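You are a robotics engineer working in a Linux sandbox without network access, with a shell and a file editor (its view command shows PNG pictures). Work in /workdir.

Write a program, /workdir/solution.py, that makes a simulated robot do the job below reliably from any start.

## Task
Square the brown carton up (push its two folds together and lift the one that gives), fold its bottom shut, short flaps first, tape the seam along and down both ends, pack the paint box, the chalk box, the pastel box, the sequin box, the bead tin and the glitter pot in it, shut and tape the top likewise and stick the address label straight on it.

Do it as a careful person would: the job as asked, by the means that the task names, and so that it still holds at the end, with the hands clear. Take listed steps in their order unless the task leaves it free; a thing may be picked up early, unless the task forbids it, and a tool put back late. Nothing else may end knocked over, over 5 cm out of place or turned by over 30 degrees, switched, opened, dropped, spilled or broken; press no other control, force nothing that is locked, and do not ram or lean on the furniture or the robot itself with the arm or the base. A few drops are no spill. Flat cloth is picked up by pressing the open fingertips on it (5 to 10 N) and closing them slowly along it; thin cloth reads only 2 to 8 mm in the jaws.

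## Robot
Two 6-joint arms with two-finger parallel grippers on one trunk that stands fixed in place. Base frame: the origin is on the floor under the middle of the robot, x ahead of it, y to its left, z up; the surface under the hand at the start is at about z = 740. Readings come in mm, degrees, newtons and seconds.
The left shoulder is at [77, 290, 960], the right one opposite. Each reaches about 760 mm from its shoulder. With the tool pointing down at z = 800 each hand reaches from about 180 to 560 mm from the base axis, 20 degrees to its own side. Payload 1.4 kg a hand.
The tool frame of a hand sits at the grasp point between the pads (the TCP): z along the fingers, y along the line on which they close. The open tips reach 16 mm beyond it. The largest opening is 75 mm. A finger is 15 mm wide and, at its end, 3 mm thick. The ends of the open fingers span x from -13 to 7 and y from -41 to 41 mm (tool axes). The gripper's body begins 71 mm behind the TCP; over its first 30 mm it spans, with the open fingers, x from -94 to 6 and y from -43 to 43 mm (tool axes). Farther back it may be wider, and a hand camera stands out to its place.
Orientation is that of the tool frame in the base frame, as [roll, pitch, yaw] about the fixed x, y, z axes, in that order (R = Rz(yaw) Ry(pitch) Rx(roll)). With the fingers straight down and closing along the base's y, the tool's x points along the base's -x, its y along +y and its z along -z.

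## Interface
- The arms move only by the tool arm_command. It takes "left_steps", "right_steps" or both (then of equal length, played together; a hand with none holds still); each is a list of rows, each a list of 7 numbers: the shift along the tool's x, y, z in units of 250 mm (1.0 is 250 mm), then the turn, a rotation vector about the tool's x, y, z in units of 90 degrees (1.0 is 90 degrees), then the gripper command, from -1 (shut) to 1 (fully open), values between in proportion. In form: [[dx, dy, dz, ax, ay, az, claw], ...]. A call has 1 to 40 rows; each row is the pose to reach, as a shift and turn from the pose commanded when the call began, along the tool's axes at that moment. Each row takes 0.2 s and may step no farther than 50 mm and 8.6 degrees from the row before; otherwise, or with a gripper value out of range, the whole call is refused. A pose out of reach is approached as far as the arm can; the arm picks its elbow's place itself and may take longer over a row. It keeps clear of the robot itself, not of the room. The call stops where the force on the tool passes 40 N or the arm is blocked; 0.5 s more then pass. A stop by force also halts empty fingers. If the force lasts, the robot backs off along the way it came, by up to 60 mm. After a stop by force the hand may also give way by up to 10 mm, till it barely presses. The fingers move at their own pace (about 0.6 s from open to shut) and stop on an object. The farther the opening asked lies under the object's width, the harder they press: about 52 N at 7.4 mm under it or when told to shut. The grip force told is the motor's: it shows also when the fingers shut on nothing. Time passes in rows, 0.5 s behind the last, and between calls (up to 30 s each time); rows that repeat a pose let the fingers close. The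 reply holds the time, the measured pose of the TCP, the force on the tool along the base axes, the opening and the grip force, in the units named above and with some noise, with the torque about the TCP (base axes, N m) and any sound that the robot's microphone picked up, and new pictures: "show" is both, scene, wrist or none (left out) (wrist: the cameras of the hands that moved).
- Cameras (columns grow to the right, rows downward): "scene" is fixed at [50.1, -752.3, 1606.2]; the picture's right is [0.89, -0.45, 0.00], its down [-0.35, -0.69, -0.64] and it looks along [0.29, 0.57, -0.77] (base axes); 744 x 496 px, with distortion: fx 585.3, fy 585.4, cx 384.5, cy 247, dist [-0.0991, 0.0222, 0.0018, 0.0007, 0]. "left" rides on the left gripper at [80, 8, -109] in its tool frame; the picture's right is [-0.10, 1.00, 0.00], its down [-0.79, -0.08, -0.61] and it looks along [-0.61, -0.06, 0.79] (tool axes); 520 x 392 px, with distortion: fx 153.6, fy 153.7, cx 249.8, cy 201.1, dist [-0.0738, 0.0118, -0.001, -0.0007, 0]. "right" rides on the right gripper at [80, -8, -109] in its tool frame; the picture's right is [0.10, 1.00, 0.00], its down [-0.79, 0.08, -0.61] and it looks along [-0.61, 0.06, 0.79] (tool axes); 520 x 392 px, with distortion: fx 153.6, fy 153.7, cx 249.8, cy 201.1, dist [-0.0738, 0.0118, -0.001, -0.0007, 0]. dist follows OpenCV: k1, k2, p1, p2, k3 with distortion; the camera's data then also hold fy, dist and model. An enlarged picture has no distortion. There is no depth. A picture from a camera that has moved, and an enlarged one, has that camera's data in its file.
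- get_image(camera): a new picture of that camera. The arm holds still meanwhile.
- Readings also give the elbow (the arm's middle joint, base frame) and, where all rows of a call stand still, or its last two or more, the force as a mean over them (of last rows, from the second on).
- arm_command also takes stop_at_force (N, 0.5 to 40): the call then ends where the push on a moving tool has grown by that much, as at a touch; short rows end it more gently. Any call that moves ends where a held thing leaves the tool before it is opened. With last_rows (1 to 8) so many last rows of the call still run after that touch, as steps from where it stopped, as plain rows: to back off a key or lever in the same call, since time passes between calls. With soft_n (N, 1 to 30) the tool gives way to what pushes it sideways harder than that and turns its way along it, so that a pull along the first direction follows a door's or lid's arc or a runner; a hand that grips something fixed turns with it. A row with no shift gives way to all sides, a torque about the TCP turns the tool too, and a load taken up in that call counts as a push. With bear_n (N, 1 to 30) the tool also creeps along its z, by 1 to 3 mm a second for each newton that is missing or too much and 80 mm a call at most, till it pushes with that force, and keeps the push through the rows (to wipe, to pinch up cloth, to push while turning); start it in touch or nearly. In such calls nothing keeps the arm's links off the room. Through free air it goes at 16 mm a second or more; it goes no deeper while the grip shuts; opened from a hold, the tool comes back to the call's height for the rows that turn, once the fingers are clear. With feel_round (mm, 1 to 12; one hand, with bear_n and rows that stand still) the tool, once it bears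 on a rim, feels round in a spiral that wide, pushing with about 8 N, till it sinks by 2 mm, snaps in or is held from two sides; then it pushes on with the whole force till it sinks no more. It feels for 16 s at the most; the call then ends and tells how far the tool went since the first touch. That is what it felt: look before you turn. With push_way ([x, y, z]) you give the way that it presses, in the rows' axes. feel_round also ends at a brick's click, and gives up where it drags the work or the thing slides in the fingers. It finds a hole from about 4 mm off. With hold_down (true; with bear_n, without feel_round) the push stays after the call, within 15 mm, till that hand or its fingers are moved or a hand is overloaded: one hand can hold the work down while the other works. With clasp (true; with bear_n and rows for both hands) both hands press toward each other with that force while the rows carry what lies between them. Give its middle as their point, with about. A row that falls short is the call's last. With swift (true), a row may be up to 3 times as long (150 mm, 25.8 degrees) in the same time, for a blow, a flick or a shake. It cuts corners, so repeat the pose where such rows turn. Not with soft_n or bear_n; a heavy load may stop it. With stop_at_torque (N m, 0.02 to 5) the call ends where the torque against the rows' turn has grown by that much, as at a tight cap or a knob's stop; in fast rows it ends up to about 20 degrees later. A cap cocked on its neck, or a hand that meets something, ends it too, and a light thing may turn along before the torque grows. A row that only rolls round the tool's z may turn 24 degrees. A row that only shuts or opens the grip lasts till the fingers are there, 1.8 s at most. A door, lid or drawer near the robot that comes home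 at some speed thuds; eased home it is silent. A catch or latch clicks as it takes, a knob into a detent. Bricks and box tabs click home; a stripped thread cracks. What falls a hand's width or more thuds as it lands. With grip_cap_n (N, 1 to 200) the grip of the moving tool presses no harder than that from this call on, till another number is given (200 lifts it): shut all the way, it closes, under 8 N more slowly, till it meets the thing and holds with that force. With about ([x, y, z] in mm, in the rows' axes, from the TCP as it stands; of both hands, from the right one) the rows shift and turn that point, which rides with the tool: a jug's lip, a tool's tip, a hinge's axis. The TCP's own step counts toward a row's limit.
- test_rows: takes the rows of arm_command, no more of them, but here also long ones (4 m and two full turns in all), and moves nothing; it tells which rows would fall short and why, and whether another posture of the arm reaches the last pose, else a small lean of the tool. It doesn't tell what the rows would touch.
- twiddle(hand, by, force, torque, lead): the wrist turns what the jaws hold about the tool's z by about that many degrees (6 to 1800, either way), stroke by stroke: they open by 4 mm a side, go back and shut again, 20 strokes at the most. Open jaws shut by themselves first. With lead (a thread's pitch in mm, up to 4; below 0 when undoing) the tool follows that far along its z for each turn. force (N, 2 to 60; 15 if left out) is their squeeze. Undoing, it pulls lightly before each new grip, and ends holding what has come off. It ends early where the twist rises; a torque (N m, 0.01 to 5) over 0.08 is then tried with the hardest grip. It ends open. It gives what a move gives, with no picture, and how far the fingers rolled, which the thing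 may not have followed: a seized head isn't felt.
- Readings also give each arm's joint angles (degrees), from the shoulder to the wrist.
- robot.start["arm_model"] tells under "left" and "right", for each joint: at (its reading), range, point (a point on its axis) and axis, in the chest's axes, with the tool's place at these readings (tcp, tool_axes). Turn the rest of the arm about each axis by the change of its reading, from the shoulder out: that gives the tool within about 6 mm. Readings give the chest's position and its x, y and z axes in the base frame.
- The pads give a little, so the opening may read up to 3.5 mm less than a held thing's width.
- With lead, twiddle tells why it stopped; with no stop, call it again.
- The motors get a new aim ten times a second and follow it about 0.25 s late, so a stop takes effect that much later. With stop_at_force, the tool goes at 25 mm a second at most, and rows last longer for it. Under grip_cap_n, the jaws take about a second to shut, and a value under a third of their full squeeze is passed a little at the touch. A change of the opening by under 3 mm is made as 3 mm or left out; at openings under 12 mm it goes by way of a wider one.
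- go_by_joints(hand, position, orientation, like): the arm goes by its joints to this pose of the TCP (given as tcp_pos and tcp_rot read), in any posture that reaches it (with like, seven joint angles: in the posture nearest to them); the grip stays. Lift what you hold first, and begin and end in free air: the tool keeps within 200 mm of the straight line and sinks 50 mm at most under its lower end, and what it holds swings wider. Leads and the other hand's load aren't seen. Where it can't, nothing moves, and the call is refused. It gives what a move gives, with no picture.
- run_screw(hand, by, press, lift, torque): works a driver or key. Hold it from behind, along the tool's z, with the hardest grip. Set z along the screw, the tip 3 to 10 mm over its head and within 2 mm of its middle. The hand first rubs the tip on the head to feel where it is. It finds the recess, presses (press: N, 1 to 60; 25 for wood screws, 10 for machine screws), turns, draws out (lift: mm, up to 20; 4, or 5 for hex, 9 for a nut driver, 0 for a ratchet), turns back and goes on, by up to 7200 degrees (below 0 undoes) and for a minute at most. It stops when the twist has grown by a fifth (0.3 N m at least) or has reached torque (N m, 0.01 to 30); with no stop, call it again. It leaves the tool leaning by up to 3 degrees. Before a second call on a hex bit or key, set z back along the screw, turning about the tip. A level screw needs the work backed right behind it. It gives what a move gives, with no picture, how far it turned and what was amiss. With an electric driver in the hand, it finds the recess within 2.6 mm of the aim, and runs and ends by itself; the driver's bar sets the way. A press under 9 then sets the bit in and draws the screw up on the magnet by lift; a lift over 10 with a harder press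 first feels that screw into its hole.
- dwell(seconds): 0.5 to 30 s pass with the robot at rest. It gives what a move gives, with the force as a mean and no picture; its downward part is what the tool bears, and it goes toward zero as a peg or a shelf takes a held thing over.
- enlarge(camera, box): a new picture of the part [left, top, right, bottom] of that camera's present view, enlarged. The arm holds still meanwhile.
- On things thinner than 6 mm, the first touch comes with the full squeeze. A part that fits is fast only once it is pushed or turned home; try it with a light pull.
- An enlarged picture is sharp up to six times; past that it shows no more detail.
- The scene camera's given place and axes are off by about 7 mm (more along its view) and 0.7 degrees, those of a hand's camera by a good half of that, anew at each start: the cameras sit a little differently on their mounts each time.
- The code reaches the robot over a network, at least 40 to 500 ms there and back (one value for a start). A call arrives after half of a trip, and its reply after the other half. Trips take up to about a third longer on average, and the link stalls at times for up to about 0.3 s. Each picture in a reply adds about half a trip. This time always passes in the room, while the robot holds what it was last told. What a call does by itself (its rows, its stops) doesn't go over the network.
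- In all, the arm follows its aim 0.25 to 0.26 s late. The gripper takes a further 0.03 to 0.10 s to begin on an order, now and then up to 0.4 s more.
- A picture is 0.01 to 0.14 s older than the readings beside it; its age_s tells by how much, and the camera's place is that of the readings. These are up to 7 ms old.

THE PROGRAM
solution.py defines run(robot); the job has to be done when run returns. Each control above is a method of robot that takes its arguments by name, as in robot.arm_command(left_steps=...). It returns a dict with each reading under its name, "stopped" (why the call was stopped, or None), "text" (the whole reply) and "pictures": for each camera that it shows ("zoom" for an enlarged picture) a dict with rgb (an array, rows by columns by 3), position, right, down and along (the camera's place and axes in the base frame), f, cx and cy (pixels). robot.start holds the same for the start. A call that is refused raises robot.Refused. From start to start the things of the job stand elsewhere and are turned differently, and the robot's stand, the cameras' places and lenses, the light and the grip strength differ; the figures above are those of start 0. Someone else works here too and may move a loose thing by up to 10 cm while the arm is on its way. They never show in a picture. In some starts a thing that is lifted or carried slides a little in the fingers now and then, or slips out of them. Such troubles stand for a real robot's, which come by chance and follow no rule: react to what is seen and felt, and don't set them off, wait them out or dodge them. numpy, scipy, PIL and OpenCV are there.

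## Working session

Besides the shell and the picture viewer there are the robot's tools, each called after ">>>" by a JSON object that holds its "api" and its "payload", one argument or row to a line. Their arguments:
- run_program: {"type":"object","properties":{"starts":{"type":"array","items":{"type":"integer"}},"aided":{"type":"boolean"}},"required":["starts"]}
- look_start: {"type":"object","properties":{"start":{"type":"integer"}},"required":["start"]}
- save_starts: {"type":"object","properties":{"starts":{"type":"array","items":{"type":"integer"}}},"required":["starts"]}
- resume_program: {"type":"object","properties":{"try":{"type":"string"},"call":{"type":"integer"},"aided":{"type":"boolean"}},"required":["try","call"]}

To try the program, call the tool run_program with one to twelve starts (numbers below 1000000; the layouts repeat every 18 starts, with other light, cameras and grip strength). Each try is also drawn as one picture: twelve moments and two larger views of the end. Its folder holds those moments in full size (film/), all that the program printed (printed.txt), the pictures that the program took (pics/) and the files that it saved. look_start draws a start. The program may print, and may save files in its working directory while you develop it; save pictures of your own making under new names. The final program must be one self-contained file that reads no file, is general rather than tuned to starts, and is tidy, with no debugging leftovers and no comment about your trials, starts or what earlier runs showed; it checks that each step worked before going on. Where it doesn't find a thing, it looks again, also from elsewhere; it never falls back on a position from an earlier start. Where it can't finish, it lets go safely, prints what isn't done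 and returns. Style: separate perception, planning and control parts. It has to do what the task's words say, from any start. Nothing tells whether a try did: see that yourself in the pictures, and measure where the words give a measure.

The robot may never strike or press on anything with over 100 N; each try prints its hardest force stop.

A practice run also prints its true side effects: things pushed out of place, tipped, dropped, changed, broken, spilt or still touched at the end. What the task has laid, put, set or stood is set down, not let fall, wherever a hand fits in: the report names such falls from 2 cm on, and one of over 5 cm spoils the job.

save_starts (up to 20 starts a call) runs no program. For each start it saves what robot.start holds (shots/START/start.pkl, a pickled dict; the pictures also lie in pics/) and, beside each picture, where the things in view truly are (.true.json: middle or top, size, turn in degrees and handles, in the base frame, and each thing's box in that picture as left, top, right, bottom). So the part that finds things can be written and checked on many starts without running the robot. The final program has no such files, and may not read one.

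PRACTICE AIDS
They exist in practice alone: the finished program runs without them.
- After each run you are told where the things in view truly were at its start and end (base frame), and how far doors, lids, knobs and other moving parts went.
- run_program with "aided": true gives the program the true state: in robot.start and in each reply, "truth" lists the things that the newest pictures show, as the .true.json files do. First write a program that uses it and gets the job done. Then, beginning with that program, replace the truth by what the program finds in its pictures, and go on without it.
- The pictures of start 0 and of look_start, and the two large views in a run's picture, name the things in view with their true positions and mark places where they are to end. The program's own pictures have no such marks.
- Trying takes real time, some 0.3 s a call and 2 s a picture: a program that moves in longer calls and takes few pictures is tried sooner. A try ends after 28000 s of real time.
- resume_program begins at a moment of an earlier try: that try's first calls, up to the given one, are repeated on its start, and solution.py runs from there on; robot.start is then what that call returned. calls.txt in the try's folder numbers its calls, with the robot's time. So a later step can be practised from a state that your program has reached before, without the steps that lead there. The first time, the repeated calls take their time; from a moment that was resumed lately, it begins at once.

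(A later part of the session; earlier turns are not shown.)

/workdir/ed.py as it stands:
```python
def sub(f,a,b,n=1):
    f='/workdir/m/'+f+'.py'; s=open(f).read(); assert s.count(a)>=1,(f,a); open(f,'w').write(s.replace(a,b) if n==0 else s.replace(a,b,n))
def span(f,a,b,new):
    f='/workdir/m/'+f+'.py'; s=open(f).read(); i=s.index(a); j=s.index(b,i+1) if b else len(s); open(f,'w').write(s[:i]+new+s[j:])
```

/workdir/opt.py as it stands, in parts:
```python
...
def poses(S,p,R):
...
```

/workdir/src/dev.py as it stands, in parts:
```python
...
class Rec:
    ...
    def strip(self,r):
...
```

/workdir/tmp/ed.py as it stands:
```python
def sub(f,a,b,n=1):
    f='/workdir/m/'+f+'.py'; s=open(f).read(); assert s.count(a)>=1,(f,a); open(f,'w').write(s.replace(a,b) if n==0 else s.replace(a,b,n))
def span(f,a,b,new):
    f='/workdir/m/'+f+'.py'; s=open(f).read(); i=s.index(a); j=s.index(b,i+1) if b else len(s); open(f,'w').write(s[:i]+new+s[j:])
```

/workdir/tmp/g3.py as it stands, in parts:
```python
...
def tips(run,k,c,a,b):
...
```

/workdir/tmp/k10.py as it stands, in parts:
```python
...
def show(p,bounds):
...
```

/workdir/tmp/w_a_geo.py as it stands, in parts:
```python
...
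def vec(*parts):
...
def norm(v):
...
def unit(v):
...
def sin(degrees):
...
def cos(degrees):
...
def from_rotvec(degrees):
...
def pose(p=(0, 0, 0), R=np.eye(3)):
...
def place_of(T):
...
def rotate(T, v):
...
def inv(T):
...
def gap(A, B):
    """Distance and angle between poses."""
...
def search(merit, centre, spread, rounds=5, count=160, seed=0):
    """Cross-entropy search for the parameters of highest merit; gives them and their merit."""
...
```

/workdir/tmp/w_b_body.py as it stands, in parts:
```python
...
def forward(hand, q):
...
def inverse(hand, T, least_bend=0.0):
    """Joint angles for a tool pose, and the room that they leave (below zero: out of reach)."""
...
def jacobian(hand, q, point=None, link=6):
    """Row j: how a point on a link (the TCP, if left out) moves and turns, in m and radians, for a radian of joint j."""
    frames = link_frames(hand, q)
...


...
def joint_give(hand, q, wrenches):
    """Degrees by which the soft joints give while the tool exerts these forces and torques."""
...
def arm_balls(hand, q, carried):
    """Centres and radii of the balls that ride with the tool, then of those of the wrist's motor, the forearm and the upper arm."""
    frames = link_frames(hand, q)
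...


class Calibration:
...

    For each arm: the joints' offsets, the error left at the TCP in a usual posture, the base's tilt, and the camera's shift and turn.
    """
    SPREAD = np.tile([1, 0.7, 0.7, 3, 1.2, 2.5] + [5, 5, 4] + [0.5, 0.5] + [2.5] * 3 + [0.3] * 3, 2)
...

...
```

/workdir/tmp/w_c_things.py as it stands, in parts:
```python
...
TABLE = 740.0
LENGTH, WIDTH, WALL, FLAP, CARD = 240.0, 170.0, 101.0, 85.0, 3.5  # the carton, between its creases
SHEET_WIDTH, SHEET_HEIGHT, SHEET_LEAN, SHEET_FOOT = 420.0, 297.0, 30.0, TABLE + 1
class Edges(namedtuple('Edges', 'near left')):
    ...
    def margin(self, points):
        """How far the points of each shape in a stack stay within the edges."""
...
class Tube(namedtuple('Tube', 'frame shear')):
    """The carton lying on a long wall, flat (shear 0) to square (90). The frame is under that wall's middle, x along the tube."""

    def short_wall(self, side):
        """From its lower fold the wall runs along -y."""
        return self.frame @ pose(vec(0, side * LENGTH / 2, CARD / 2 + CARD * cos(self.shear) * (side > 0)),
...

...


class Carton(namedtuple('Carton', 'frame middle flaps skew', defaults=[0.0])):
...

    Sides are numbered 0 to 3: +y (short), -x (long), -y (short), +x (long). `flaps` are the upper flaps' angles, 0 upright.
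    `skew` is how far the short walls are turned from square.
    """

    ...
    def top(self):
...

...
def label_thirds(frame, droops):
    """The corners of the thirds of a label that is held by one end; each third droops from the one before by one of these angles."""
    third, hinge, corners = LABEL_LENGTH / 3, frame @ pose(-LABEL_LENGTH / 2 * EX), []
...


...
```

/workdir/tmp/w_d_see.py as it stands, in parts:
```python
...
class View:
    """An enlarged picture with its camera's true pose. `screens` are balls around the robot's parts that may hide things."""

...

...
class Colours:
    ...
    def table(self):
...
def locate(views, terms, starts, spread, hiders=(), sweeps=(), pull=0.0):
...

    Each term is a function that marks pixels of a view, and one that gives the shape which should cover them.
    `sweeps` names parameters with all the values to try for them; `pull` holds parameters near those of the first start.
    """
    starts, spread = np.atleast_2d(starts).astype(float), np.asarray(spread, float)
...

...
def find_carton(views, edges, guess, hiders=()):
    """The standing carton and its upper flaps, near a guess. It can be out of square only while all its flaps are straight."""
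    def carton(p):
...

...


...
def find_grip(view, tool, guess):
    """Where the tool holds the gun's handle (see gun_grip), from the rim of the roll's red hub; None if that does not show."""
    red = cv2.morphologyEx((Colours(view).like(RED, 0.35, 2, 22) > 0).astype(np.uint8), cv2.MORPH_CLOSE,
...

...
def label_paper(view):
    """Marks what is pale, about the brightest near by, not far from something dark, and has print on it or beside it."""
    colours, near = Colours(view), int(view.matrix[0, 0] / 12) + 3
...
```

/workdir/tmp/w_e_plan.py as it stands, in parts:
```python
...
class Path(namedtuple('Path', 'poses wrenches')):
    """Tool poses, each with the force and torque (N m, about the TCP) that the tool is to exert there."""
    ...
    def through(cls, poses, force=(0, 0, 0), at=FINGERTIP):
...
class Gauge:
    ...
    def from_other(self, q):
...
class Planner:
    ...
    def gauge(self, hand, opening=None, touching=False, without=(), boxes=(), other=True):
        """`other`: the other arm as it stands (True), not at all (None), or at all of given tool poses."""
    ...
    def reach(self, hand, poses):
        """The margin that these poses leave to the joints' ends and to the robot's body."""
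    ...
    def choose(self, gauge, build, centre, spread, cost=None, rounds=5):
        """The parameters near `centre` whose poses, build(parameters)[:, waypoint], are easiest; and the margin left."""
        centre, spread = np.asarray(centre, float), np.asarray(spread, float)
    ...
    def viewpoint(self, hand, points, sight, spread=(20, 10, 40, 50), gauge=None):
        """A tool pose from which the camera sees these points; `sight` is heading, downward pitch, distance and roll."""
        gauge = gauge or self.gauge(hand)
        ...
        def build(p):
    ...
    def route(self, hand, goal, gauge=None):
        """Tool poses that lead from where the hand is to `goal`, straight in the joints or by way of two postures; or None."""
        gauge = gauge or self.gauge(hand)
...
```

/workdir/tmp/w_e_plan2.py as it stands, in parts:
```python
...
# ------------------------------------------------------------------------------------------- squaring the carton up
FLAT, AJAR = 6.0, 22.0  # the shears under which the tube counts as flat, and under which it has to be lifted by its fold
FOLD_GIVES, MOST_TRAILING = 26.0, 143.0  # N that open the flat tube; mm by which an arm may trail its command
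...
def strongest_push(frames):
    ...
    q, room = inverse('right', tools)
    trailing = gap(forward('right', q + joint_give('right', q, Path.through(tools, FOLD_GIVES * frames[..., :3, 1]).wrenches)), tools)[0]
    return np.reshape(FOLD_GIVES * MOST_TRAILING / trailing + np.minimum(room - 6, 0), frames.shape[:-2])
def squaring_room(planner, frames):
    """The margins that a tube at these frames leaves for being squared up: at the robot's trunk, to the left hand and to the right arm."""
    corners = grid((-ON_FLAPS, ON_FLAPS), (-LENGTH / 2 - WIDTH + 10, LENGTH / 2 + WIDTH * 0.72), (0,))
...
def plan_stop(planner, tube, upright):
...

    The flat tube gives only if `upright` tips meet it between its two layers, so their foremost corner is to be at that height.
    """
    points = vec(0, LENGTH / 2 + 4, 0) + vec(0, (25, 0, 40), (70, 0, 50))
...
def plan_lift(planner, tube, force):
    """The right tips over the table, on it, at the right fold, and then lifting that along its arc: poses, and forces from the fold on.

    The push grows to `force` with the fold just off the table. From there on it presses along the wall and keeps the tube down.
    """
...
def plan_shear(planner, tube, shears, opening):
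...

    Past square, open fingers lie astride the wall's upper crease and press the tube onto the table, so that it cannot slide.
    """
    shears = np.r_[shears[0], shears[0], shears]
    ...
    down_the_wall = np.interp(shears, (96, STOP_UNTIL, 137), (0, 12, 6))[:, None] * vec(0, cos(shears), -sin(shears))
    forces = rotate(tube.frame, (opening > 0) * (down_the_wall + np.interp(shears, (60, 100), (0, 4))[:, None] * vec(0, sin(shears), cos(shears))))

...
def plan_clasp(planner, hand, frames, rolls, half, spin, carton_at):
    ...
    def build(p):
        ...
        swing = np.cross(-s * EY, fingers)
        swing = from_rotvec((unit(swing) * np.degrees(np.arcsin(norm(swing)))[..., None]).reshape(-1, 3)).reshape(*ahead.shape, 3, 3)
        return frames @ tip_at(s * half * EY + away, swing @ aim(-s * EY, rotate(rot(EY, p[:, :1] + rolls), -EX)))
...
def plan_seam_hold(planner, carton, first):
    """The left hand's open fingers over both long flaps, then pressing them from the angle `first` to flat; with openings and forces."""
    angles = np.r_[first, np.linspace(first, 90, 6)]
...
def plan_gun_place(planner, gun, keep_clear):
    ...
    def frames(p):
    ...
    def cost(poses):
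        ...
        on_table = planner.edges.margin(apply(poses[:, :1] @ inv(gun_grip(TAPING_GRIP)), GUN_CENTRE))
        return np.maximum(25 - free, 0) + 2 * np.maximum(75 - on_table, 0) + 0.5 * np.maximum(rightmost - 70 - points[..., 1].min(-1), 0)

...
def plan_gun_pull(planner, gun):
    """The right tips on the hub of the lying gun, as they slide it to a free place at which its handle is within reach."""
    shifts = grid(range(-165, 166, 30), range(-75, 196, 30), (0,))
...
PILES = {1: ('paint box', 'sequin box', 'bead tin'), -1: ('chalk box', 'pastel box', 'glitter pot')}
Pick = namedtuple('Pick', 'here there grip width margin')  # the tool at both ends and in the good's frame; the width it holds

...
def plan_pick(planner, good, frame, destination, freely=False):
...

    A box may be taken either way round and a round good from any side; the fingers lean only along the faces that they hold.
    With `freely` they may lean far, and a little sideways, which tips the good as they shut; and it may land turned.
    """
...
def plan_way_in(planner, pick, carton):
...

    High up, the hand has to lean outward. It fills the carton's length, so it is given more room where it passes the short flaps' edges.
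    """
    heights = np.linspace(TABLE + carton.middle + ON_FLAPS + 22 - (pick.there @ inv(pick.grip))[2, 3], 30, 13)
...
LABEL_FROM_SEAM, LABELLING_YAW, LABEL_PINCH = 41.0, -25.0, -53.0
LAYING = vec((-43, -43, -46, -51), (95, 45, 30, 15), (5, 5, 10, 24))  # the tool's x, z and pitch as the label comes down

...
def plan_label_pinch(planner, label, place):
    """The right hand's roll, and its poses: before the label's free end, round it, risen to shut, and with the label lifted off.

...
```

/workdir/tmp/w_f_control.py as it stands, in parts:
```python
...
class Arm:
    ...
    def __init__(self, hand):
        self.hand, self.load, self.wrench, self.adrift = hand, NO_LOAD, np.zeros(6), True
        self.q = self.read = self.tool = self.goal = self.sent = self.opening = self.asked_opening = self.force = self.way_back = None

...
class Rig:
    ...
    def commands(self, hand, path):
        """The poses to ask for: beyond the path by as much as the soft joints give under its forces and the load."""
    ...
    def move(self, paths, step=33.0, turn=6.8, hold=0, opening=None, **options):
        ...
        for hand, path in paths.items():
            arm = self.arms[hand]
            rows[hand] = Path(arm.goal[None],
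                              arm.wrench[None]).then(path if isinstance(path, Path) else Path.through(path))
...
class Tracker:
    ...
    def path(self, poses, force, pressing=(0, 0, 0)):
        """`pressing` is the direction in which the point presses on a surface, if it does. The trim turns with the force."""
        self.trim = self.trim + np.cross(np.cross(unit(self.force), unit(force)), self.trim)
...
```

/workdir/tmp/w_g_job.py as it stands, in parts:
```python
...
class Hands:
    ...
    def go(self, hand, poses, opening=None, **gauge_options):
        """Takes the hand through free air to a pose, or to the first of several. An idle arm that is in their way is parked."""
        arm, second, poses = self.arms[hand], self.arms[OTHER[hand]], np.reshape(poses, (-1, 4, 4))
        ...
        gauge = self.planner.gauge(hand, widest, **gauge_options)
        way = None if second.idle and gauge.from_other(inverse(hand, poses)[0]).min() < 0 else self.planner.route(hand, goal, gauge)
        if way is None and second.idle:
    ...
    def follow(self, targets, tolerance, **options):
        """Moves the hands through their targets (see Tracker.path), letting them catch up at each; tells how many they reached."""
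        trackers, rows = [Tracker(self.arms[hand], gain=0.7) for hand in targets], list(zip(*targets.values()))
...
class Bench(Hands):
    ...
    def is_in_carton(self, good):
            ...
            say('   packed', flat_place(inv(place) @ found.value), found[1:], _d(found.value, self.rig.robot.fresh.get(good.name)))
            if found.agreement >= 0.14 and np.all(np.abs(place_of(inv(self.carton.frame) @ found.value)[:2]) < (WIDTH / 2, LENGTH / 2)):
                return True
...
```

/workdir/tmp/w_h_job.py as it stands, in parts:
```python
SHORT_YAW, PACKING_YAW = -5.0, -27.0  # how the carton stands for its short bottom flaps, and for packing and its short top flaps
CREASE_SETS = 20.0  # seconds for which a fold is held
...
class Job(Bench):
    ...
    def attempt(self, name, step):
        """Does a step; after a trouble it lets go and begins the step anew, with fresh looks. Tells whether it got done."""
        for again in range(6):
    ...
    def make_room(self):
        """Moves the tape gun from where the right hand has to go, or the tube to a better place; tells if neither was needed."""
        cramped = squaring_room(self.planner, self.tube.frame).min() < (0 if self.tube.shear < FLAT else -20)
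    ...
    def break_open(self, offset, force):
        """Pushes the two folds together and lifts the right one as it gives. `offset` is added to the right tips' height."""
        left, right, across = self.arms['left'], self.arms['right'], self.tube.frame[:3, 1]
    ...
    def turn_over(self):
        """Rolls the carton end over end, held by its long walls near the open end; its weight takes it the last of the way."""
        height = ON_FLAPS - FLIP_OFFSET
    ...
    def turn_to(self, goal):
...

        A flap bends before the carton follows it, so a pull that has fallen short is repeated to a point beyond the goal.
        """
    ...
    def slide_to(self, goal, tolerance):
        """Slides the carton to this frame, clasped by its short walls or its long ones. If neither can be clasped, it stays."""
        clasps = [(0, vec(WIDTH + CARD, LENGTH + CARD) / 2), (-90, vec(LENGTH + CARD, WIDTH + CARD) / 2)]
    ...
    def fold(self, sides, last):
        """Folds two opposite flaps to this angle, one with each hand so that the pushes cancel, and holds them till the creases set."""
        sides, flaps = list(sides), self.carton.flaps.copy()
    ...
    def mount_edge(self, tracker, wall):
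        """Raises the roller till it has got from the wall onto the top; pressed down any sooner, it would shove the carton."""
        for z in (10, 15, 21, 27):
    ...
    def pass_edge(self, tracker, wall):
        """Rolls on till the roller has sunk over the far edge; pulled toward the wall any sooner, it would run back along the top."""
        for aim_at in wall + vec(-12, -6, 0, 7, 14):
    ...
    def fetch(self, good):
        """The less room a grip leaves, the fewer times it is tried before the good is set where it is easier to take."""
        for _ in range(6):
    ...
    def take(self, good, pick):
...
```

```bash
cd /workdir && for f in m/*.py; do cp tmp/w_$(basename $f) $f; done; ./py - <<'E'
from ed import *
sub('c_things',"LENGTH, WIDTH, WALL, FLAP, CARD = 240.0, 170.0, 101.0, 85.0, 3.5","LENGTH, WIDTH, FLAP, CARD = 240.0, 170.0, 85.0, 3.5")
D=[('b_body','"""Row j: how a point on a link (the TCP, if left out) moves and turns, in m and radians, for a radian of joint j."""','"""Row j: how a point on a link (the TCP, if left out) moves and turns, in m and radians, per radian of joint j."""'),
('b_body',"Centres and radii of the balls that ride with the tool, then of those of the wrist's motor, the forearm and the upper arm.","Centres and radii of balls: those that ride with the tool, then the wrist motor's, forearm's and upper arm's."),
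('b_body',"the base's tilt, and the camera's shift and turn.","the base's tilt,\n    and the camera's shift and turn."),
('c_things',"flat (shear 0) to square (90). The frame is under that wall's middle, x along the tube.\"\"\"","flat (shear 0) to square (90).\n\n    The frame is under that wall's middle, x along the tube.\n    \"\"\""),
('c_things',"+x (long). `flaps` are","+x (long).\n    `flaps` are"),
('c_things',"The corners of the thirds of a label that is held by one end; each third droops from the one before by one of these angles.","The corners of the thirds of a label held by one end; each droops from the one before by one of these angles."),
('d_see',"An enlarged picture with its camera's true pose. `screens` are balls around the robot's parts that may hide things.","An enlarged picture with its camera's true pose. `screens` are balls around robot parts that may hide things."),
('d_see',"to try for them; `pull` holds","to try for them;\n    `pull` holds"),
('d_see',"The standing carton and its upper flaps, near a guess. It can be out of square only while all its flaps are straight.","The standing carton and its upper flaps, near a guess. It can be out of square only while no flap is bent."),
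('d_see',"Where the tool holds the gun's handle (see gun_grip), from the rim of the roll's red hub; None if that does not show.","Where the tool holds the gun's handle (see gun_grip), from the rim of the roll's red hub; None if not seen."),
('d_see',"Marks what is pale, about the brightest near by, not far from something dark, and has print on it or beside it.","Marks what is pale, about the brightest near by, not far from something dark, and has print on or beside it."),
('e_plan',"The parameters near `centre` whose poses, build(parameters)[:, waypoint], are easiest; and the margin left.","The parameters near `centre` whose poses, build(parameters)[:, waypoint], are easiest; and their margin."),
('e_plan',"`sight` is heading, downward pitch, distance and roll.","`sight`: heading, downward pitch, distance, roll."),
('e_plan',"Tool poses that lead from where the hand is to `goal`, straight in the joints or by way of two postures; or None.","Tool poses that lead the hand to `goal`, straight in the joints or by way of two postures; or None."),
('e_plan2',"FLAT, AJAR = 6.0, 22.0  # the shears under which the tube counts as flat, and under which it has to be lifted by its fold","FLAT, AJAR = 6.0, 22.0  # the shears under which the tube counts as flat, and has to be lifted by its fold"),
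('e_plan2',"    trailing = gap(forward('right', q + joint_give('right', q, Path.through(tools, FOLD_GIVES * frames[..., :3, 1]).wrenches)), tools)[0]","    give = joint_give('right', q, Path.through(tools, FOLD_GIVES * frames[..., :3, 1]).wrenches)\n    trailing = gap(forward('right', q + give), tools)[0]"),
('e_plan2',"The margins that a tube at these frames leaves for being squared up: at the robot's trunk, to the left hand and to the right arm.","The margins that a tube at these frames leaves for squaring up: to the trunk, the left hand and the right arm."),
('e_plan2',"between its two layers, so their foremost","between its two layers,\n    so their foremost"),
('e_plan2',"and then lifting that along its arc: poses, and forces from the fold on.\n\n    The push grows to `force` with the fold just off the table. From there on","and then lifting that along its arc.\n\n    Gives poses, and forces from the fold on. The push grows to `force` with the fold just off the table.\n    From there on"),
('e_plan2',"onto the table, so that it cannot slide.","onto the table,\n    so that it cannot slide."),
('e_plan2',"    forces = rotate(tube.frame, (opening > 0) * (down_the_wall + np.interp(shears, (60, 100), (0, 4))[:, None] * vec(0, sin(shears), cos(shears))))","    at_the_wall = np.interp(shears, (60, 100), (0, 4))[:, None] * vec(0, sin(shears), cos(shears))\n    forces = rotate(tube.frame, (opening > 0) * (down_the_wall + at_the_wall))"),
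('e_plan2',"        swing = from_rotvec((unit(swing) * np.degrees(np.arcsin(norm(swing)))[..., None]).reshape(-1, 3)).reshape(*ahead.shape, 3, 3)","        swing = unit(swing) * np.degrees(np.arcsin(norm(swing)))[..., None]\n        swing = from_rotvec(swing.reshape(-1, 3)).reshape(*ahead.shape, 3, 3)"),
('e_plan2',"The left hand's open fingers over both long flaps, then pressing them from the angle `first` to flat; with openings and forces.","The open left fingers over both long flaps, then pressing them from `first` to flat: poses, openings, forces."),
('e_plan2',"        return np.maximum(25 - free, 0) + 2 * np.maximum(75 - on_table, 0) + 0.5 * np.maximum(rightmost - 70 - points[..., 1].min(-1), 0)","        too_far_right = rightmost - 70 - points[..., 1].min(-1)\n        return np.maximum(25 - free, 0) + 2 * np.maximum(75 - on_table, 0) + 0.5 * np.maximum(too_far_right, 0)"),
('e_plan2',"as they slide it to a free place at which its handle is within reach.","sliding it to a free place where its handle is within reach."),
('e_plan2',"Pick = namedtuple('Pick', 'here there grip width margin')  # the tool at both ends and in the good's frame; the width it holds","Pick = namedtuple('Pick', 'here there grip width margin')  # here, there, grip: the tool at both ends and on the good"),
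('e_plan2',"from any side; the fingers lean","from any side;\n    the fingers lean"),
('e_plan2',"It fills the carton's length, so it is given","It fills the carton's length,\n    so it is given"),
('e_plan2',"LAYING = vec((-43, -43, -46, -51), (95, 45, 30, 15), (5, 5, 10, 24))  # the tool's x, z and pitch as the label comes down","LAYING = vec((-43, -43, -46, -51), (95, 45, 30, 15), (5, 5, 10, 24))  # the tool's x, z and pitch as it lays the label"),
('e_plan2',"before the label's free end, round it, risen to shut, and with the label lifted off.","before the label's free end, round it, risen to shut, and lifted off."),
('f_control',"self.sent = self.opening = self.asked_opening","self.sent = None\n        self.opening = self.asked_opening"),
('f_control',"                arm = self.arms[hand]\n                arm.goal, arm.sent, arm.wrench = path.poses[some[-1]], commands[hand].poses[some[-1]], path.wrenches[some[-1]]","                arm, last = self.arms[hand], some[-1]\n                arm.goal, arm.sent, arm.wrench = path.poses[last], commands[hand].poses[last], path.wrenches[last]"),
('f_control',"`pressing` is the direction in which the point presses on a surface, if it does. The trim turns with the force.","`pressing` is the way that the point presses on a surface, if it does. The trim turns with the force."),
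('g_job',"Takes the hand through free air to a pose, or to the first of several. An idle arm that is in their way is parked.","Takes the hand through free air to a pose, or the first of several. An idle arm in their way is parked."),
('g_job',"        way = None if second.idle and gauge.from_other(inverse(hand, poses)[0]).min() < 0 else self.planner.route(hand, goal, gauge)","        in_the_way = second.idle and gauge.from_other(inverse(hand, poses)[0]).min() < 0\n        way = None if in_the_way else self.planner.route(hand, goal, gauge)"),
('g_job',"Moves the hands through their targets (see Tracker.path), letting them catch up at each; tells how many they reached.","Moves the hands through targets (see Tracker.path), letting them catch up; tells how many they reached."),
('g_job',"            if found.agreement >= 0.14 and np.all(np.abs(place_of(inv(self.carton.frame) @ found.value)[:2]) < (WIDTH / 2, LENGTH / 2)):","            x, y, _ = place_of(inv(self.carton.frame) @ found.value)\n            if found.agreement >= 0.14 and abs(x) < WIDTH / 2 and abs(y) < LENGTH / 2:"),
('h_job',"SHORT_YAW, PACKING_YAW = -5.0, -27.0  # how the carton stands for its short bottom flaps, and for packing and its short top flaps","SHORT_YAW = -5.0  # how the carton stands for its short bottom flaps\nPACKING_YAW = -27.0  # and for packing and its short top flaps"),
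('h_job',"after a trouble it lets go and begins the step anew, with fresh looks. Tells whether it got done.","after a trouble it lets go and begins anew, with fresh looks. Tells whether it got done."),
('h_job',"Moves the tape gun from where the right hand has to go, or the tube to a better place; tells if neither was needed.","Moves the gun out of the right hand's way, or the tube to a better place; tells if neither was needed."),
('h_job',"Pushes the two folds together and lifts the right one as it gives. `offset` is added to the right tips' height.","Pushes the two folds together and lifts the right one as it gives. `offset` raises the right tips."),
('h_job',"Rolls the carton end over end, held by its long walls near the open end; its weight takes it the last of the way.","Rolls the carton end over end, held by its long walls near the open end; its weight does the last of it."),
('h_job',"so a pull that has fallen short is repeated to a point beyond the goal.","so a pull that fell short is repeated to a point beyond the goal."),
('h_job',"Slides the carton to this frame, clasped by its short walls or its long ones. If neither can be clasped, it stays.","Slides the carton to this frame, clasped by its short or long walls. If neither can be clasped, it stays."),
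('h_job',"Folds two opposite flaps to this angle, one with each hand so that the pushes cancel, and holds them till the creases set.","Folds two opposite flaps to this angle together, so that the pushes cancel, and lets the creases set."),
('h_job',"Raises the roller till it has got from the wall onto the top; pressed down any sooner, it would shove the carton.","Raises the roller from the wall onto the top; pressed down any sooner, it would shove the carton."),
('h_job',"Rolls on till the roller has sunk over the far edge; pulled toward the wall any sooner, it would run back along the top.","Rolls on till the roller sinks over the far edge; pulled in any sooner, it would run back along the top."),
('h_job',"The less room a grip leaves, the fewer times it is tried before the good is set where it is easier to take.","The less room a grip leaves, the fewer times it is tried before the good is set where it is easy to take."),
]
for f,a,b in D:
    try: sub(f,a,b)
    except Exception as e: print('FAIL',f,a[:60])
import re,glob
for f in glob.glob('/workdir/m/*.py'):
    s=open(f).read()
    s=re.sub(r'^( *# )([=-])\2{5,} (.*)$',lambda m:m[1]+m[2]*(116-len(m[1])-len(m[3])-1)+' '+m[3],s,flags=re.M)
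    open(f,'w').write(s)
E
python3 wrapl.py; ./final; diff <(cat m_094/*.py) <(cat m/*.py) | grep "^>" | grep -v '"""' | sed -n 1,140p
```

```text
2880
10:54:34
> # ========================================================================================================= geometry
> # ================================================================================================= the robot's body
> TRUNK_BOXES = [Box.spanning(pose(), *span)
>                for span in (((-90, -425, 815), (164, 425, 855)), ((-90, -425, 855), (130, 425, 893)),
> def inverse(hand, T, least_bend=0.0):
>     bend = np.arccos(np.clip(stretch, -1, cos(least_bend)))
>     axes = np.stack([rotate(frame, axis) * (j <= link)
>                      for j, (frame, axis) in enumerate(zip(frames, joint_axes(hand)))], -2)
>     finger = [(0.5, 1.5, 11, 5), (-5, 3, -2, 10), (-7, 6, -20, 14), (-28, 6, -23, 13), (-12, 8, -45, 19),
>               (-45, 8, -42, 16),
>     centres = np.concatenate([apply_each(frames[-1], carried[:, :3]), apply_each(frames[4], WRIST_MOTOR), fore, upper],
>                              -2)
>     For each arm: the joints' offsets, the error left at the TCP in a usual posture, the base's tilt,
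>     and the camera's shift and turn.
>         q, room = inverse(hand, inv(self.bases[hand]) @ T, least_bend=9)
> # ============================================================================================ the things of the job
> LENGTH, WIDTH, FLAP, CARD = 240.0, 170.0, 85.0, 3.5  # the carton, between its creases
> # ------------------------------------------------------------------------------------------------------- the carton
> 
>     The frame is under that wall's middle, x along the tube.
>         return self.frame @ pose(vec(0, side * LENGTH / 2, CARD / 2 + CARD * cos(self.shear) * (side > 0)),
>                                  rot(EX, -self.shear))
>     Sides are numbered 0 to 3: +y (short), -x (long), -y (short), +x (long).
>     `flaps` are the upper flaps' angles, 0 upright.
>             return self.frame @ level_pose((k - 2) * WIDTH / 2 * cos(self.skew), (k - 2) * WIDTH / 2 * sin(self.skew),
>                                            self.middle + LONG_HINGE, 90 * k)
>         walls = [Box.spanning(self.side(k), (-h, -CARD / 2, -self.middle - (LONG_HINGE if k % 2 else SHORT_HINGE)),
>                               (h, CARD / 2, 0))
>         return walls + [Box.spanning(self.frame, (-WIDTH / 2, -LENGTH / 2, 0),
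>                                      (WIDTH / 2, LENGTH / 2, 2 * CARD))] * (self.middle < ON_FLAPS)
> # --------------------------------------------------------------------------------- the goods, the gun and the label
>     return [Box.spanning(frame, *span)
>             for span in (HANDLE, ((-160, 22, -29), (-53, 95, 27)), ((-143, 5, -29), (-70, 112, 27)),
> # ======================================================================================================= perception
>     return np.array([[picture['f'], 0, picture['cx']], [0, picture.get('fy', picture['f']), picture['cy']],
>                      [0, 0, 1.0]])
>         balls = [centre + radius * BALL for centres, radii in self.screens
>                  for centre, radius in zip(centres, radii + 2)]
> # ------------------------------------------------------------------------------------ the sheet and the calibration
>     paper = cv2.morphologyEx(blurred(view.rgb[..., 2].astype(np.float32), 0.8), cv2.MORPH_CLOSE,
>                              np.ones((31, 31) if sigma > 4 else (5, 5)))
>         return sheet_plane(p[..., 0], p[..., 1],
>                            0) @ middle @ pose(p[..., 2:3] * EY, from_rotvec(p[..., 3:])) @ inv(middle)
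>         inner, outer = (cv2.remap(evidence.image, (rim + d)[None].astype(np.float32), None, cv2.INTER_LINEAR)
>                         for d in (inward, -inward))
>     places = np.array([(x, y, up, 0, 0, 0) for x in range(440, 800, 25) for y in range(-320, 220, 20)
>                        for up in (-30, 0, 30)], float)
>         inside[self.BORDER + self.PATCH:-self.BORDER - self.PATCH,
>                self.BORDER + self.PATCH:-self.BORDER - self.PATCH] = 1
>         self.spots = cv2.goodFeaturesToTrack(self.image, 70, 0.03, 24, mask=inside & seen,
>                                              blockSize=25)[:, 0].astype(int)
>                 found.append((k, x + i - reach + summit(match[j, i - 1:i + 2]),
>                               y + j - reach + summit(match[j - 1:j + 2, i])))
>             moved = least_squares(lambda p: (view.project(apply(plane @ pose(p[:3], from_rotvec(p[3:])), points))
>                                              - pixels).ravel(), np.zeros(6)).x
>         return Calibration(errors), sheet_plane(*(start + sheet)), np.pad(stretch.reshape(4, 2),
>                                                                           ((0, 0), (0, 1))), slips.reshape(-1, 6)
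> # ---------------------------------------------------------------------------------------------------------- colours
>         margins = [(along - palest) / 0.15, (deepest - along) / 0.15, (np.radians(degrees) * along - across) / 0.05,
>                    (self.light - 22) / 6]
>         return np.minimum(np.clip((0.3 - norm(self.tint)) / 0.05, -1, 1),
>                           np.clip((self.light / self.table_light - 1.25) / 0.08, -1, 1))
>         return np.minimum(np.clip((0.12 - self.tint[..., 0]) / 0.05, -1, 1),
>                           np.clip((0.5 - self.light / self.table_light) / 0.1, -1, 1))
>     `sweeps` names parameters with all the values to try for them;
>     `pull` holds parameters near those of the first start.
>     rough, fine = ([[Evidence(view, image, hiders, scale) for view, image in zip(views, some)] for some in images]
>                    for scale in (0.25, 0.75))
>     best, _ = max((search(merit, start, spread, 9, 96) for start in likeliest(starts, merit(starts), 30, 3)),
>                   key=lambda f: f[1])
>     agreed, shown, whole = np.transpose([(e.sums(solids)[0], e.sums(solids, e.seen)[0], e.area(solids))
>                                          for e in fine[0]])
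>     return cv2.morphologyEx(image.astype(np.float32), cv2.MORPH_CLOSE,
>                             cv2.getStructuringElement(cv2.MORPH_ELLIPSE, (size, size)))
> # ----------------------------------------------------------------------------------------------- finding the things
>     xs, ys = (np.flatnonzero(cv2.morphologyEx(np.uint8((bare > 0.4 * seen + 0.1).mean(axis) > 0.1), cv2.MORPH_OPEN,
>                                               np.ones((9, 1))))
>     floor = (view.on_plane(pixels, pose(TABLE * EZ))[..., 0] < edges.near
>              + 5) & (colours.light < 0.7 * colours.table_light)
>         starts, spread = sweep_over(range(200, 580, 35), range(-200, 230, 35), (-24, -8, 8, 24),
>                                     (2,)), (20, 20, 6, 0.01)
>         red, seen = (view.flattened(layer, plane, (-68, first), (69, last), 4)
>                      for layer in (Colours(view).tint[..., 0].copy(), view.in_sight()))
>         return (middle > beside
>                 + 0.055) & (seen[:, 14:21].min(1) > 0.9) & (unit(apply(inv(plane), place_of(view.pose)))[2] > 0.25)
>     strips = [(raised(carton.frame, carton.top), -108, 109)] + [(turned(carton.side(k), EX, -90), 6, 35)
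>                                                                 for k in (0, 2)]
>         return np.maximum(own, np.minimum(np.max([printed, hulls(own > 0, view, 150), hulls(printed > -0.4, view, 150)],
>                                                  0), 0.6))
>         marked, seen = (np.diff([sum(e.sums(disc, getattr(e, layer)) for e in evidences) for disc in discs], axis=0,
>                                 prepend=0)
>     red = cv2.morphologyEx((Colours(view).like(RED, 0.35, 2, 22) > 0).astype(np.uint8), cv2.MORPH_CLOSE,
>                            np.ones((3, 3)))
>     margins = [(light / brightest - 0.75) / 0.06, (light / colours.table_light - 0.9) / 0.1,
>                (light / (darkest + 1) - 2) / 0.3,
>     ink = cv2.dilate(cv2.blur((1 - colours.light / (light + 1)) * (paper > 0), (near, near)),
>                      np.ones((near * 3 // 2,) * 2))
>         starts = flat_place(guess) * (1, 1, 0) + sweep_over(range(-120, 121, 15), range(-120, 121, 15),
>                                                             range(-45, 46, 15))
>         marks = closed(np.minimum(pale, np.clip((colours.light / np.percentile(colours.light, 90) - 0.6) / 0.1, -1, 1)),
>                        view, 14)
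> # ========================================================================================================= planning
>             free[..., :-UPPER_ARM_BALLS] = np.minimum(free[..., :-UPPER_ARM_BALLS],
>                                                       box.distance(near[..., :-UPPER_ARM_BALLS, :]) - 12)
>         self.arms, self.calibration, self.obstacles, self.edges = arms, Calibration(), {}, None
>         return min(room.min() - self.ROOM,
>                    self.gauge(hand, 0, touching=True, without=self.obstacles, other=None)(q).min())
>             best, margin = self.choose(gauge, build, centre, widen * np.asarray(spread, float), cost,
>                                        3 + widen * len(centre) // 2)
>             sight_lines = points + np.linspace(0.1, 0.7, 7)[:, None, None,
>                                                             None] * (apply(T, eye_of(hand))[:, None] - points)
>             q, room = self.calibration.readings(hand, poses[:, 0])
>             return np.maximum(38 - q[:, 2], 0) + 2 * np.maximum(2 - room, 0)
>         best, margin = self.choose(gauge, build, (*sight, 8), (*spread, 10),
>                                    lambda poses: hidden(poses) + stretched(poses))
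>                 moved = shifted(back, random.normal(0, 12 * attempt, (50, 2, 3))
>                                 + EZ * random.uniform(0, 60 + 30 * attempt, (50, 2, 1)))
>             stops = np.concatenate([np.broadcast_to(q_ends[0], vias[:, :1].shape), vias,
>                                     np.broadcast_to(q_ends[1], vias[:, :1].shape)], 1)
> FLAT, AJAR = 6.0, 22.0  # the shears under which the tube counts as flat, and has to be lifted by its fold
>     give = joint_give('right', q, Path.through(tools, FOLD_GIVES * frames[..., :3, 1]).wrenches)
>     trailing = gap(forward('right', q + give), tools)[0]
>     here, face = flat_place(tube.frame), grid(np.linspace(-ON_FLAPS, ON_FLAPS, 10),
>                                               np.linspace(-LENGTH / 2 - WIDTH, LENGTH / 2, 14), (5,))
>     The flat tube gives only if `upright` tips meet it between its two layers,
>     so their foremost corner is to be at that height.
>         return 3 * np.abs((foremost * corners[..., 2]).sum(-1) / foremost.sum(-1) - corners[..., 2].min(-1)
>                           - 2.6) * upright
>     gauge = planner.gauge('left', 0, touching=True, boxes=tube._replace(shear=60 if upright else 90).boxes(),
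>                           other=None)
>     return planner.solve(gauge, build, (8, -32 if upright else -48, 0), (14, 6 if upright else 4, 18),
>                          'hold the left fold', cost)[1]
>     Gives poses, and forces from the fold on. The push grows to `force` with the fold just off the table.
>     From there on it presses along the wall and keeps the tube down.
>     poses = planner.solve(gauge, lambda p: tube.frame @ tip_at(points, leaning(p[:, None])), (5, 15, 0), (14, 2, 8),
>                           'lift the right fold')[1]
>     Past square, open fingers lie astride the wall's upper crease and press the tube onto the table,
>     so that it cannot slide.
>     at_the_wall = np.interp(shears, (60, 100), (0, 4))[:, None] * vec(0, sin(shears), cos(shears))
>     forces = rotate(tube.frame, (opening > 0) * (down_the_wall + at_the_wall))
```

```bash
cd /workdir && cat > ugly.py <<'E'
import glob,re,difflib,os
for f in sorted(glob.glob('m/*.py')):
    new=open(f).read().split('\n'); old=set(open(f.replace('m/','m_094/')).read().split('\n'))
    for i,l in enumerate(new):
        if i and l not in old and new[i-1] not in old and (new[i-1].rstrip()+' '+l.strip()) in old:
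            d=0; bad=False; s=l.strip()
            for k,c in enumerate(s):
                d+=(c in '([{')-(c in ')]}')
                if d<0: bad=bool(re.search(r'[^\)\]\}:,]',re.sub(r'^\)*(\[[^\]]*\]|\.\w+(\([^()]*\))?)*','',s[k+1:]))); break
            ind=len(l)-len(s)
            if bad or len(s)<14 or ind>58 or s[0] in '+-' : print(f[2:-3],i); print(new[i-1]); print(l)
E
python3 ugly.py
```

```text
b_body 68
    axes = np.stack([rotate(frame, axis) * (j <= link)
                     for j, (frame, axis) in enumerate(zip(frames, joint_axes(hand)))], -2)
b_body 131
    centres = np.concatenate([apply_each(frames[-1], carried[:, :3]), apply_each(frames[4], WRIST_MOTOR), fore, upper],
                             -2)
c_things 86
        return walls + [Box.spanning(self.frame, (-WIDTH / 2, -LENGTH / 2, 0),
                                     (WIDTH / 2, LENGTH / 2, 2 * CARD))] * (self.middle < ON_FLAPS)
d_see 7
    return np.array([[picture['f'], 0, picture['cx']], [0, picture.get('fy', picture['f']), picture['cy']],
                     [0, 0, 1.0]])
d_see 154
        return sheet_plane(p[..., 0], p[..., 1],
                           0) @ middle @ pose(p[..., 2:3] * EY, from_rotvec(p[..., 3:])) @ inv(middle)
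d_see 170
    places = np.array([(x, y, up, 0, 0, 0) for x in range(440, 800, 25) for y in range(-320, 220, 20)
                       for up in (-30, 0, 30)], float)
d_see 189
        inside[self.BORDER + self.PATCH:-self.BORDER - self.PATCH,
               self.BORDER + self.PATCH:-self.BORDER - self.PATCH] = 1
d_see 223
            moved = least_squares(lambda p: (view.project(apply(plane @ pose(p[:3], from_rotvec(p[3:])), points))
                                             - pixels).ravel(), np.zeros(6)).x
d_see 247
        return Calibration(errors), sheet_plane(*(start + sheet)), np.pad(stretch.reshape(4, 2),
                                                                          ((0, 0), (0, 1))), slips.reshape(-1, 6)
d_see 407
    floor = (view.on_plane(pixels, pose(TABLE * EZ))[..., 0] < edges.near
             + 5) & (colours.light < 0.7 * colours.table_light)
d_see 416
        starts, spread = sweep_over(range(200, 580, 35), range(-200, 230, 35), (-24, -8, 8, 24),
                                    (2,)), (20, 20, 6, 0.01)
d_see 445
        return (middle > beside
                + 0.055) & (seen[:, 14:21].min(1) > 0.9) & (unit(apply(inv(plane), place_of(view.pose)))[2] > 0.25)
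d_see 448
    strips = [(raised(carton.frame, carton.top), -108, 109)] + [(turned(carton.side(k), EX, -90), 6, 35)
                                                                for k in (0, 2)]
d_see 461
        return np.maximum(own, np.minimum(np.max([printed, hulls(own > 0, view, 150), hulls(printed > -0.4, view, 150)],
                                                 0), 0.6))
d_see 470
        marked, seen = (np.diff([sum(e.sums(disc, getattr(e, layer)) for e in evidences) for disc in discs], axis=0,
                                prepend=0)
d_see 566
        starts = flat_place(guess) * (1, 1, 0) + sweep_over(range(-120, 121, 15), range(-120, 121, 15),
                                                            range(-45, 46, 15))
d_see 579
        marks = closed(np.minimum(pale, np.clip((colours.light / np.percentile(colours.light, 90) - 0.6) / 0.1, -1, 1)),
                       view, 14)
e_plan 130
            sight_lines = points + np.linspace(0.1, 0.7, 7)[:, None, None,
                                                            None] * (apply(T, eye_of(hand))[:, None] - points)
e_plan 159
                moved = shifted(back, random.normal(0, 12 * attempt, (50, 2, 3))
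                                + EZ * random.uniform(0, 60 + 30 * attempt, (50, 2, 1)))
e_plan 164
            stops = np.concatenate([np.broadcast_to(q_ends[0], vias[:, :1].shape), vias,
                                    np.broadcast_to(q_ends[1], vias[:, :1].shape)], 1)
e_plan2 65
        return 3 * np.abs((foremost * corners[..., 2]).sum(-1) / foremost.sum(-1) - corners[..., 2].min(-1)
                          - 2.6) * upright
e_plan2 71
    gauge = planner.gauge('left', 0, touching=True, boxes=tube._replace(shear=60 if upright else 90).boxes(),
                          other=None)
e_plan2 113
        return tip_at(points, tube.frame[:3, :3] @ leaning(vec(8, 90 - pitch, 0)
                                                           + blend(p.reshape(-1, 2, 3), (40, 140), shears)))
e_plan2 182
            return raised(moving.flap(k) @ pose(vec(np.clip(p[:, :1], -100, 100), 0, FLAP - 10),
                                                leaning(vec(p[:, 1:], 0, way))), above)
e_plan2 224
        return carton.frame @ tip_at(points, tool_axes(vec(p[:, :1], blend(p[:, 1:, None], (45, 90), angles)[..., 0],
                                                           0)))
e_plan2 227
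    gauge = planner.gauge('left', FULL_OPENING, touching=True, without=['carton'], boxes=carton.wall_boxes(),
                          other=None)
e_plan2 336
    return carton.frame @ level_pose(side * (37 - len(below)), 0, height,
                                     90) @ turned(edge, EX, -side * tilt) @ inv(edge)
e_plan2 343
    return Load(np.column_stack([apply_each(inv(pick.grip), centres), np.full(3, width / 2 + 2)]), np.zeros(3), 0.6,
                pick.width)
e_plan2 356
    for here, there in itertools.product(range(0, 360, 90 if good.round or (freely and length < 65) else 180),
                                         (0, 180)):
e_plan2 365
            return [level_pose(0, 0, 0, here + good.round * p[..., 2])] + [pose(point, leaning(vec(p[..., 1], s, 0)))
                                                                           for s in (sideways, 0)]
e_plan2 374
        best, margin = planner.choose(gauge, build, np.zeros(5), (8, 30, 30, 50, 4) if freely else (8, 6, 30, 2, 1),
                                      rounds=5)
e_plan2 421
    return Load(np.column_stack([apply_each(inv(label_tool(pose(), LABEL_PINCH, 0, 0, roll)), centres),
                                 np.full(5, 22)]), np.zeros(3), 0.01, 0.0)
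e_plan2 462
    free = np.minimum(clearance(places[:, None], goods),
                      185) + 0.5 * np.minimum(clearance(places[:, None], planner.obstacles['gun']), 300)
f_control 79
            return np.ceil(np.max([np.maximum(distances / step, angles / turn) for distances, angles in gaps], 0)
                           + 1e-6).astype(int)
f_control 88
            rows[hand] = Path(arm.goal[None],
                              arm.wrench[None]).then(path if isinstance(path, Path) else Path.through(path))
f_control 121
        return self.take_in(reply) or (OUT_OF_REACH if any(far_short(reply['text'], commands[hand]) for hand in short)
                                       else None)
g_job 176
        points = grid((150, 600), (-400, 260),
                      (TABLE,)) if self.tube is None else spread_out(outline(self.tube.boxes()), 1.25)
h_job 24
                + closing('top')
                + [('put the tape gun back', self.return_gun), ('stick the label on', self.stick_label)])
h_job 65
        room = [Box.spanning(goal, (-70, -LENGTH / 2 - WIDTH - 35, 0),
                             (70, 0, 100))] + Tube(goal, 2).boxes() * int(cramped)
h_job 80
        stop, low_stop = plan_stop(self.planner, self.tube,
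                                   self.tube.shear < FLAT), plan_stop(self.planner, self.tube, False)
h_job 86
            self.move({'left': Path.through(holding, -min(8 + push @ across, 20) * EZ
                                            - max(push @ across - 7, 0) * across),
h_job 99
        reached = next((k for k in range(len(arc)) if norm(squeeze(raised(arc[k], trim / (1 + k)), forces[k])) > 25),
                       len(arc) - 1)
h_job 115
        stop, (push, forces) = plan_stop(self.planner, self.tube,
                                         False), plan_shear(self.planner, self.tube, shears, FULL_OPENING)
h_job 158
                grasp = self.tube.frame @ pose(vec(0, -cos(self.tube.shear), sin(self.tube.shear)) * WIDTH / 2
                                               + EZ * CARD / 2)
h_job 211
                beyond = np.zeros(3) if beyond is None else capped(beyond + 0.8 * place_of(goal - self.carton.frame),
                                                                   28)
h_job 213
                plans, result = dict([plan_turn(self.planner, self.carton,
                                                shifted(goal, beyond))]), self.carton._replace(frame=goal)
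h_job 459
        gun_way = taping_pose(self.carton, ys, vec(*[ROLLER] * 5, -10, -DOWN_THE_ENDS),
                              slope_at(ys)) @ gun_grip(self.grip)
h_job 479
        self.roll(tracker, [(wall + out, z, slope, 0, 0) for out, z, slope in ((14, -DOWN_THE_ENDS, 42), (23, -38, 62),
                                                                               (29, 5, 78), (30, 68, 80))], False)
```

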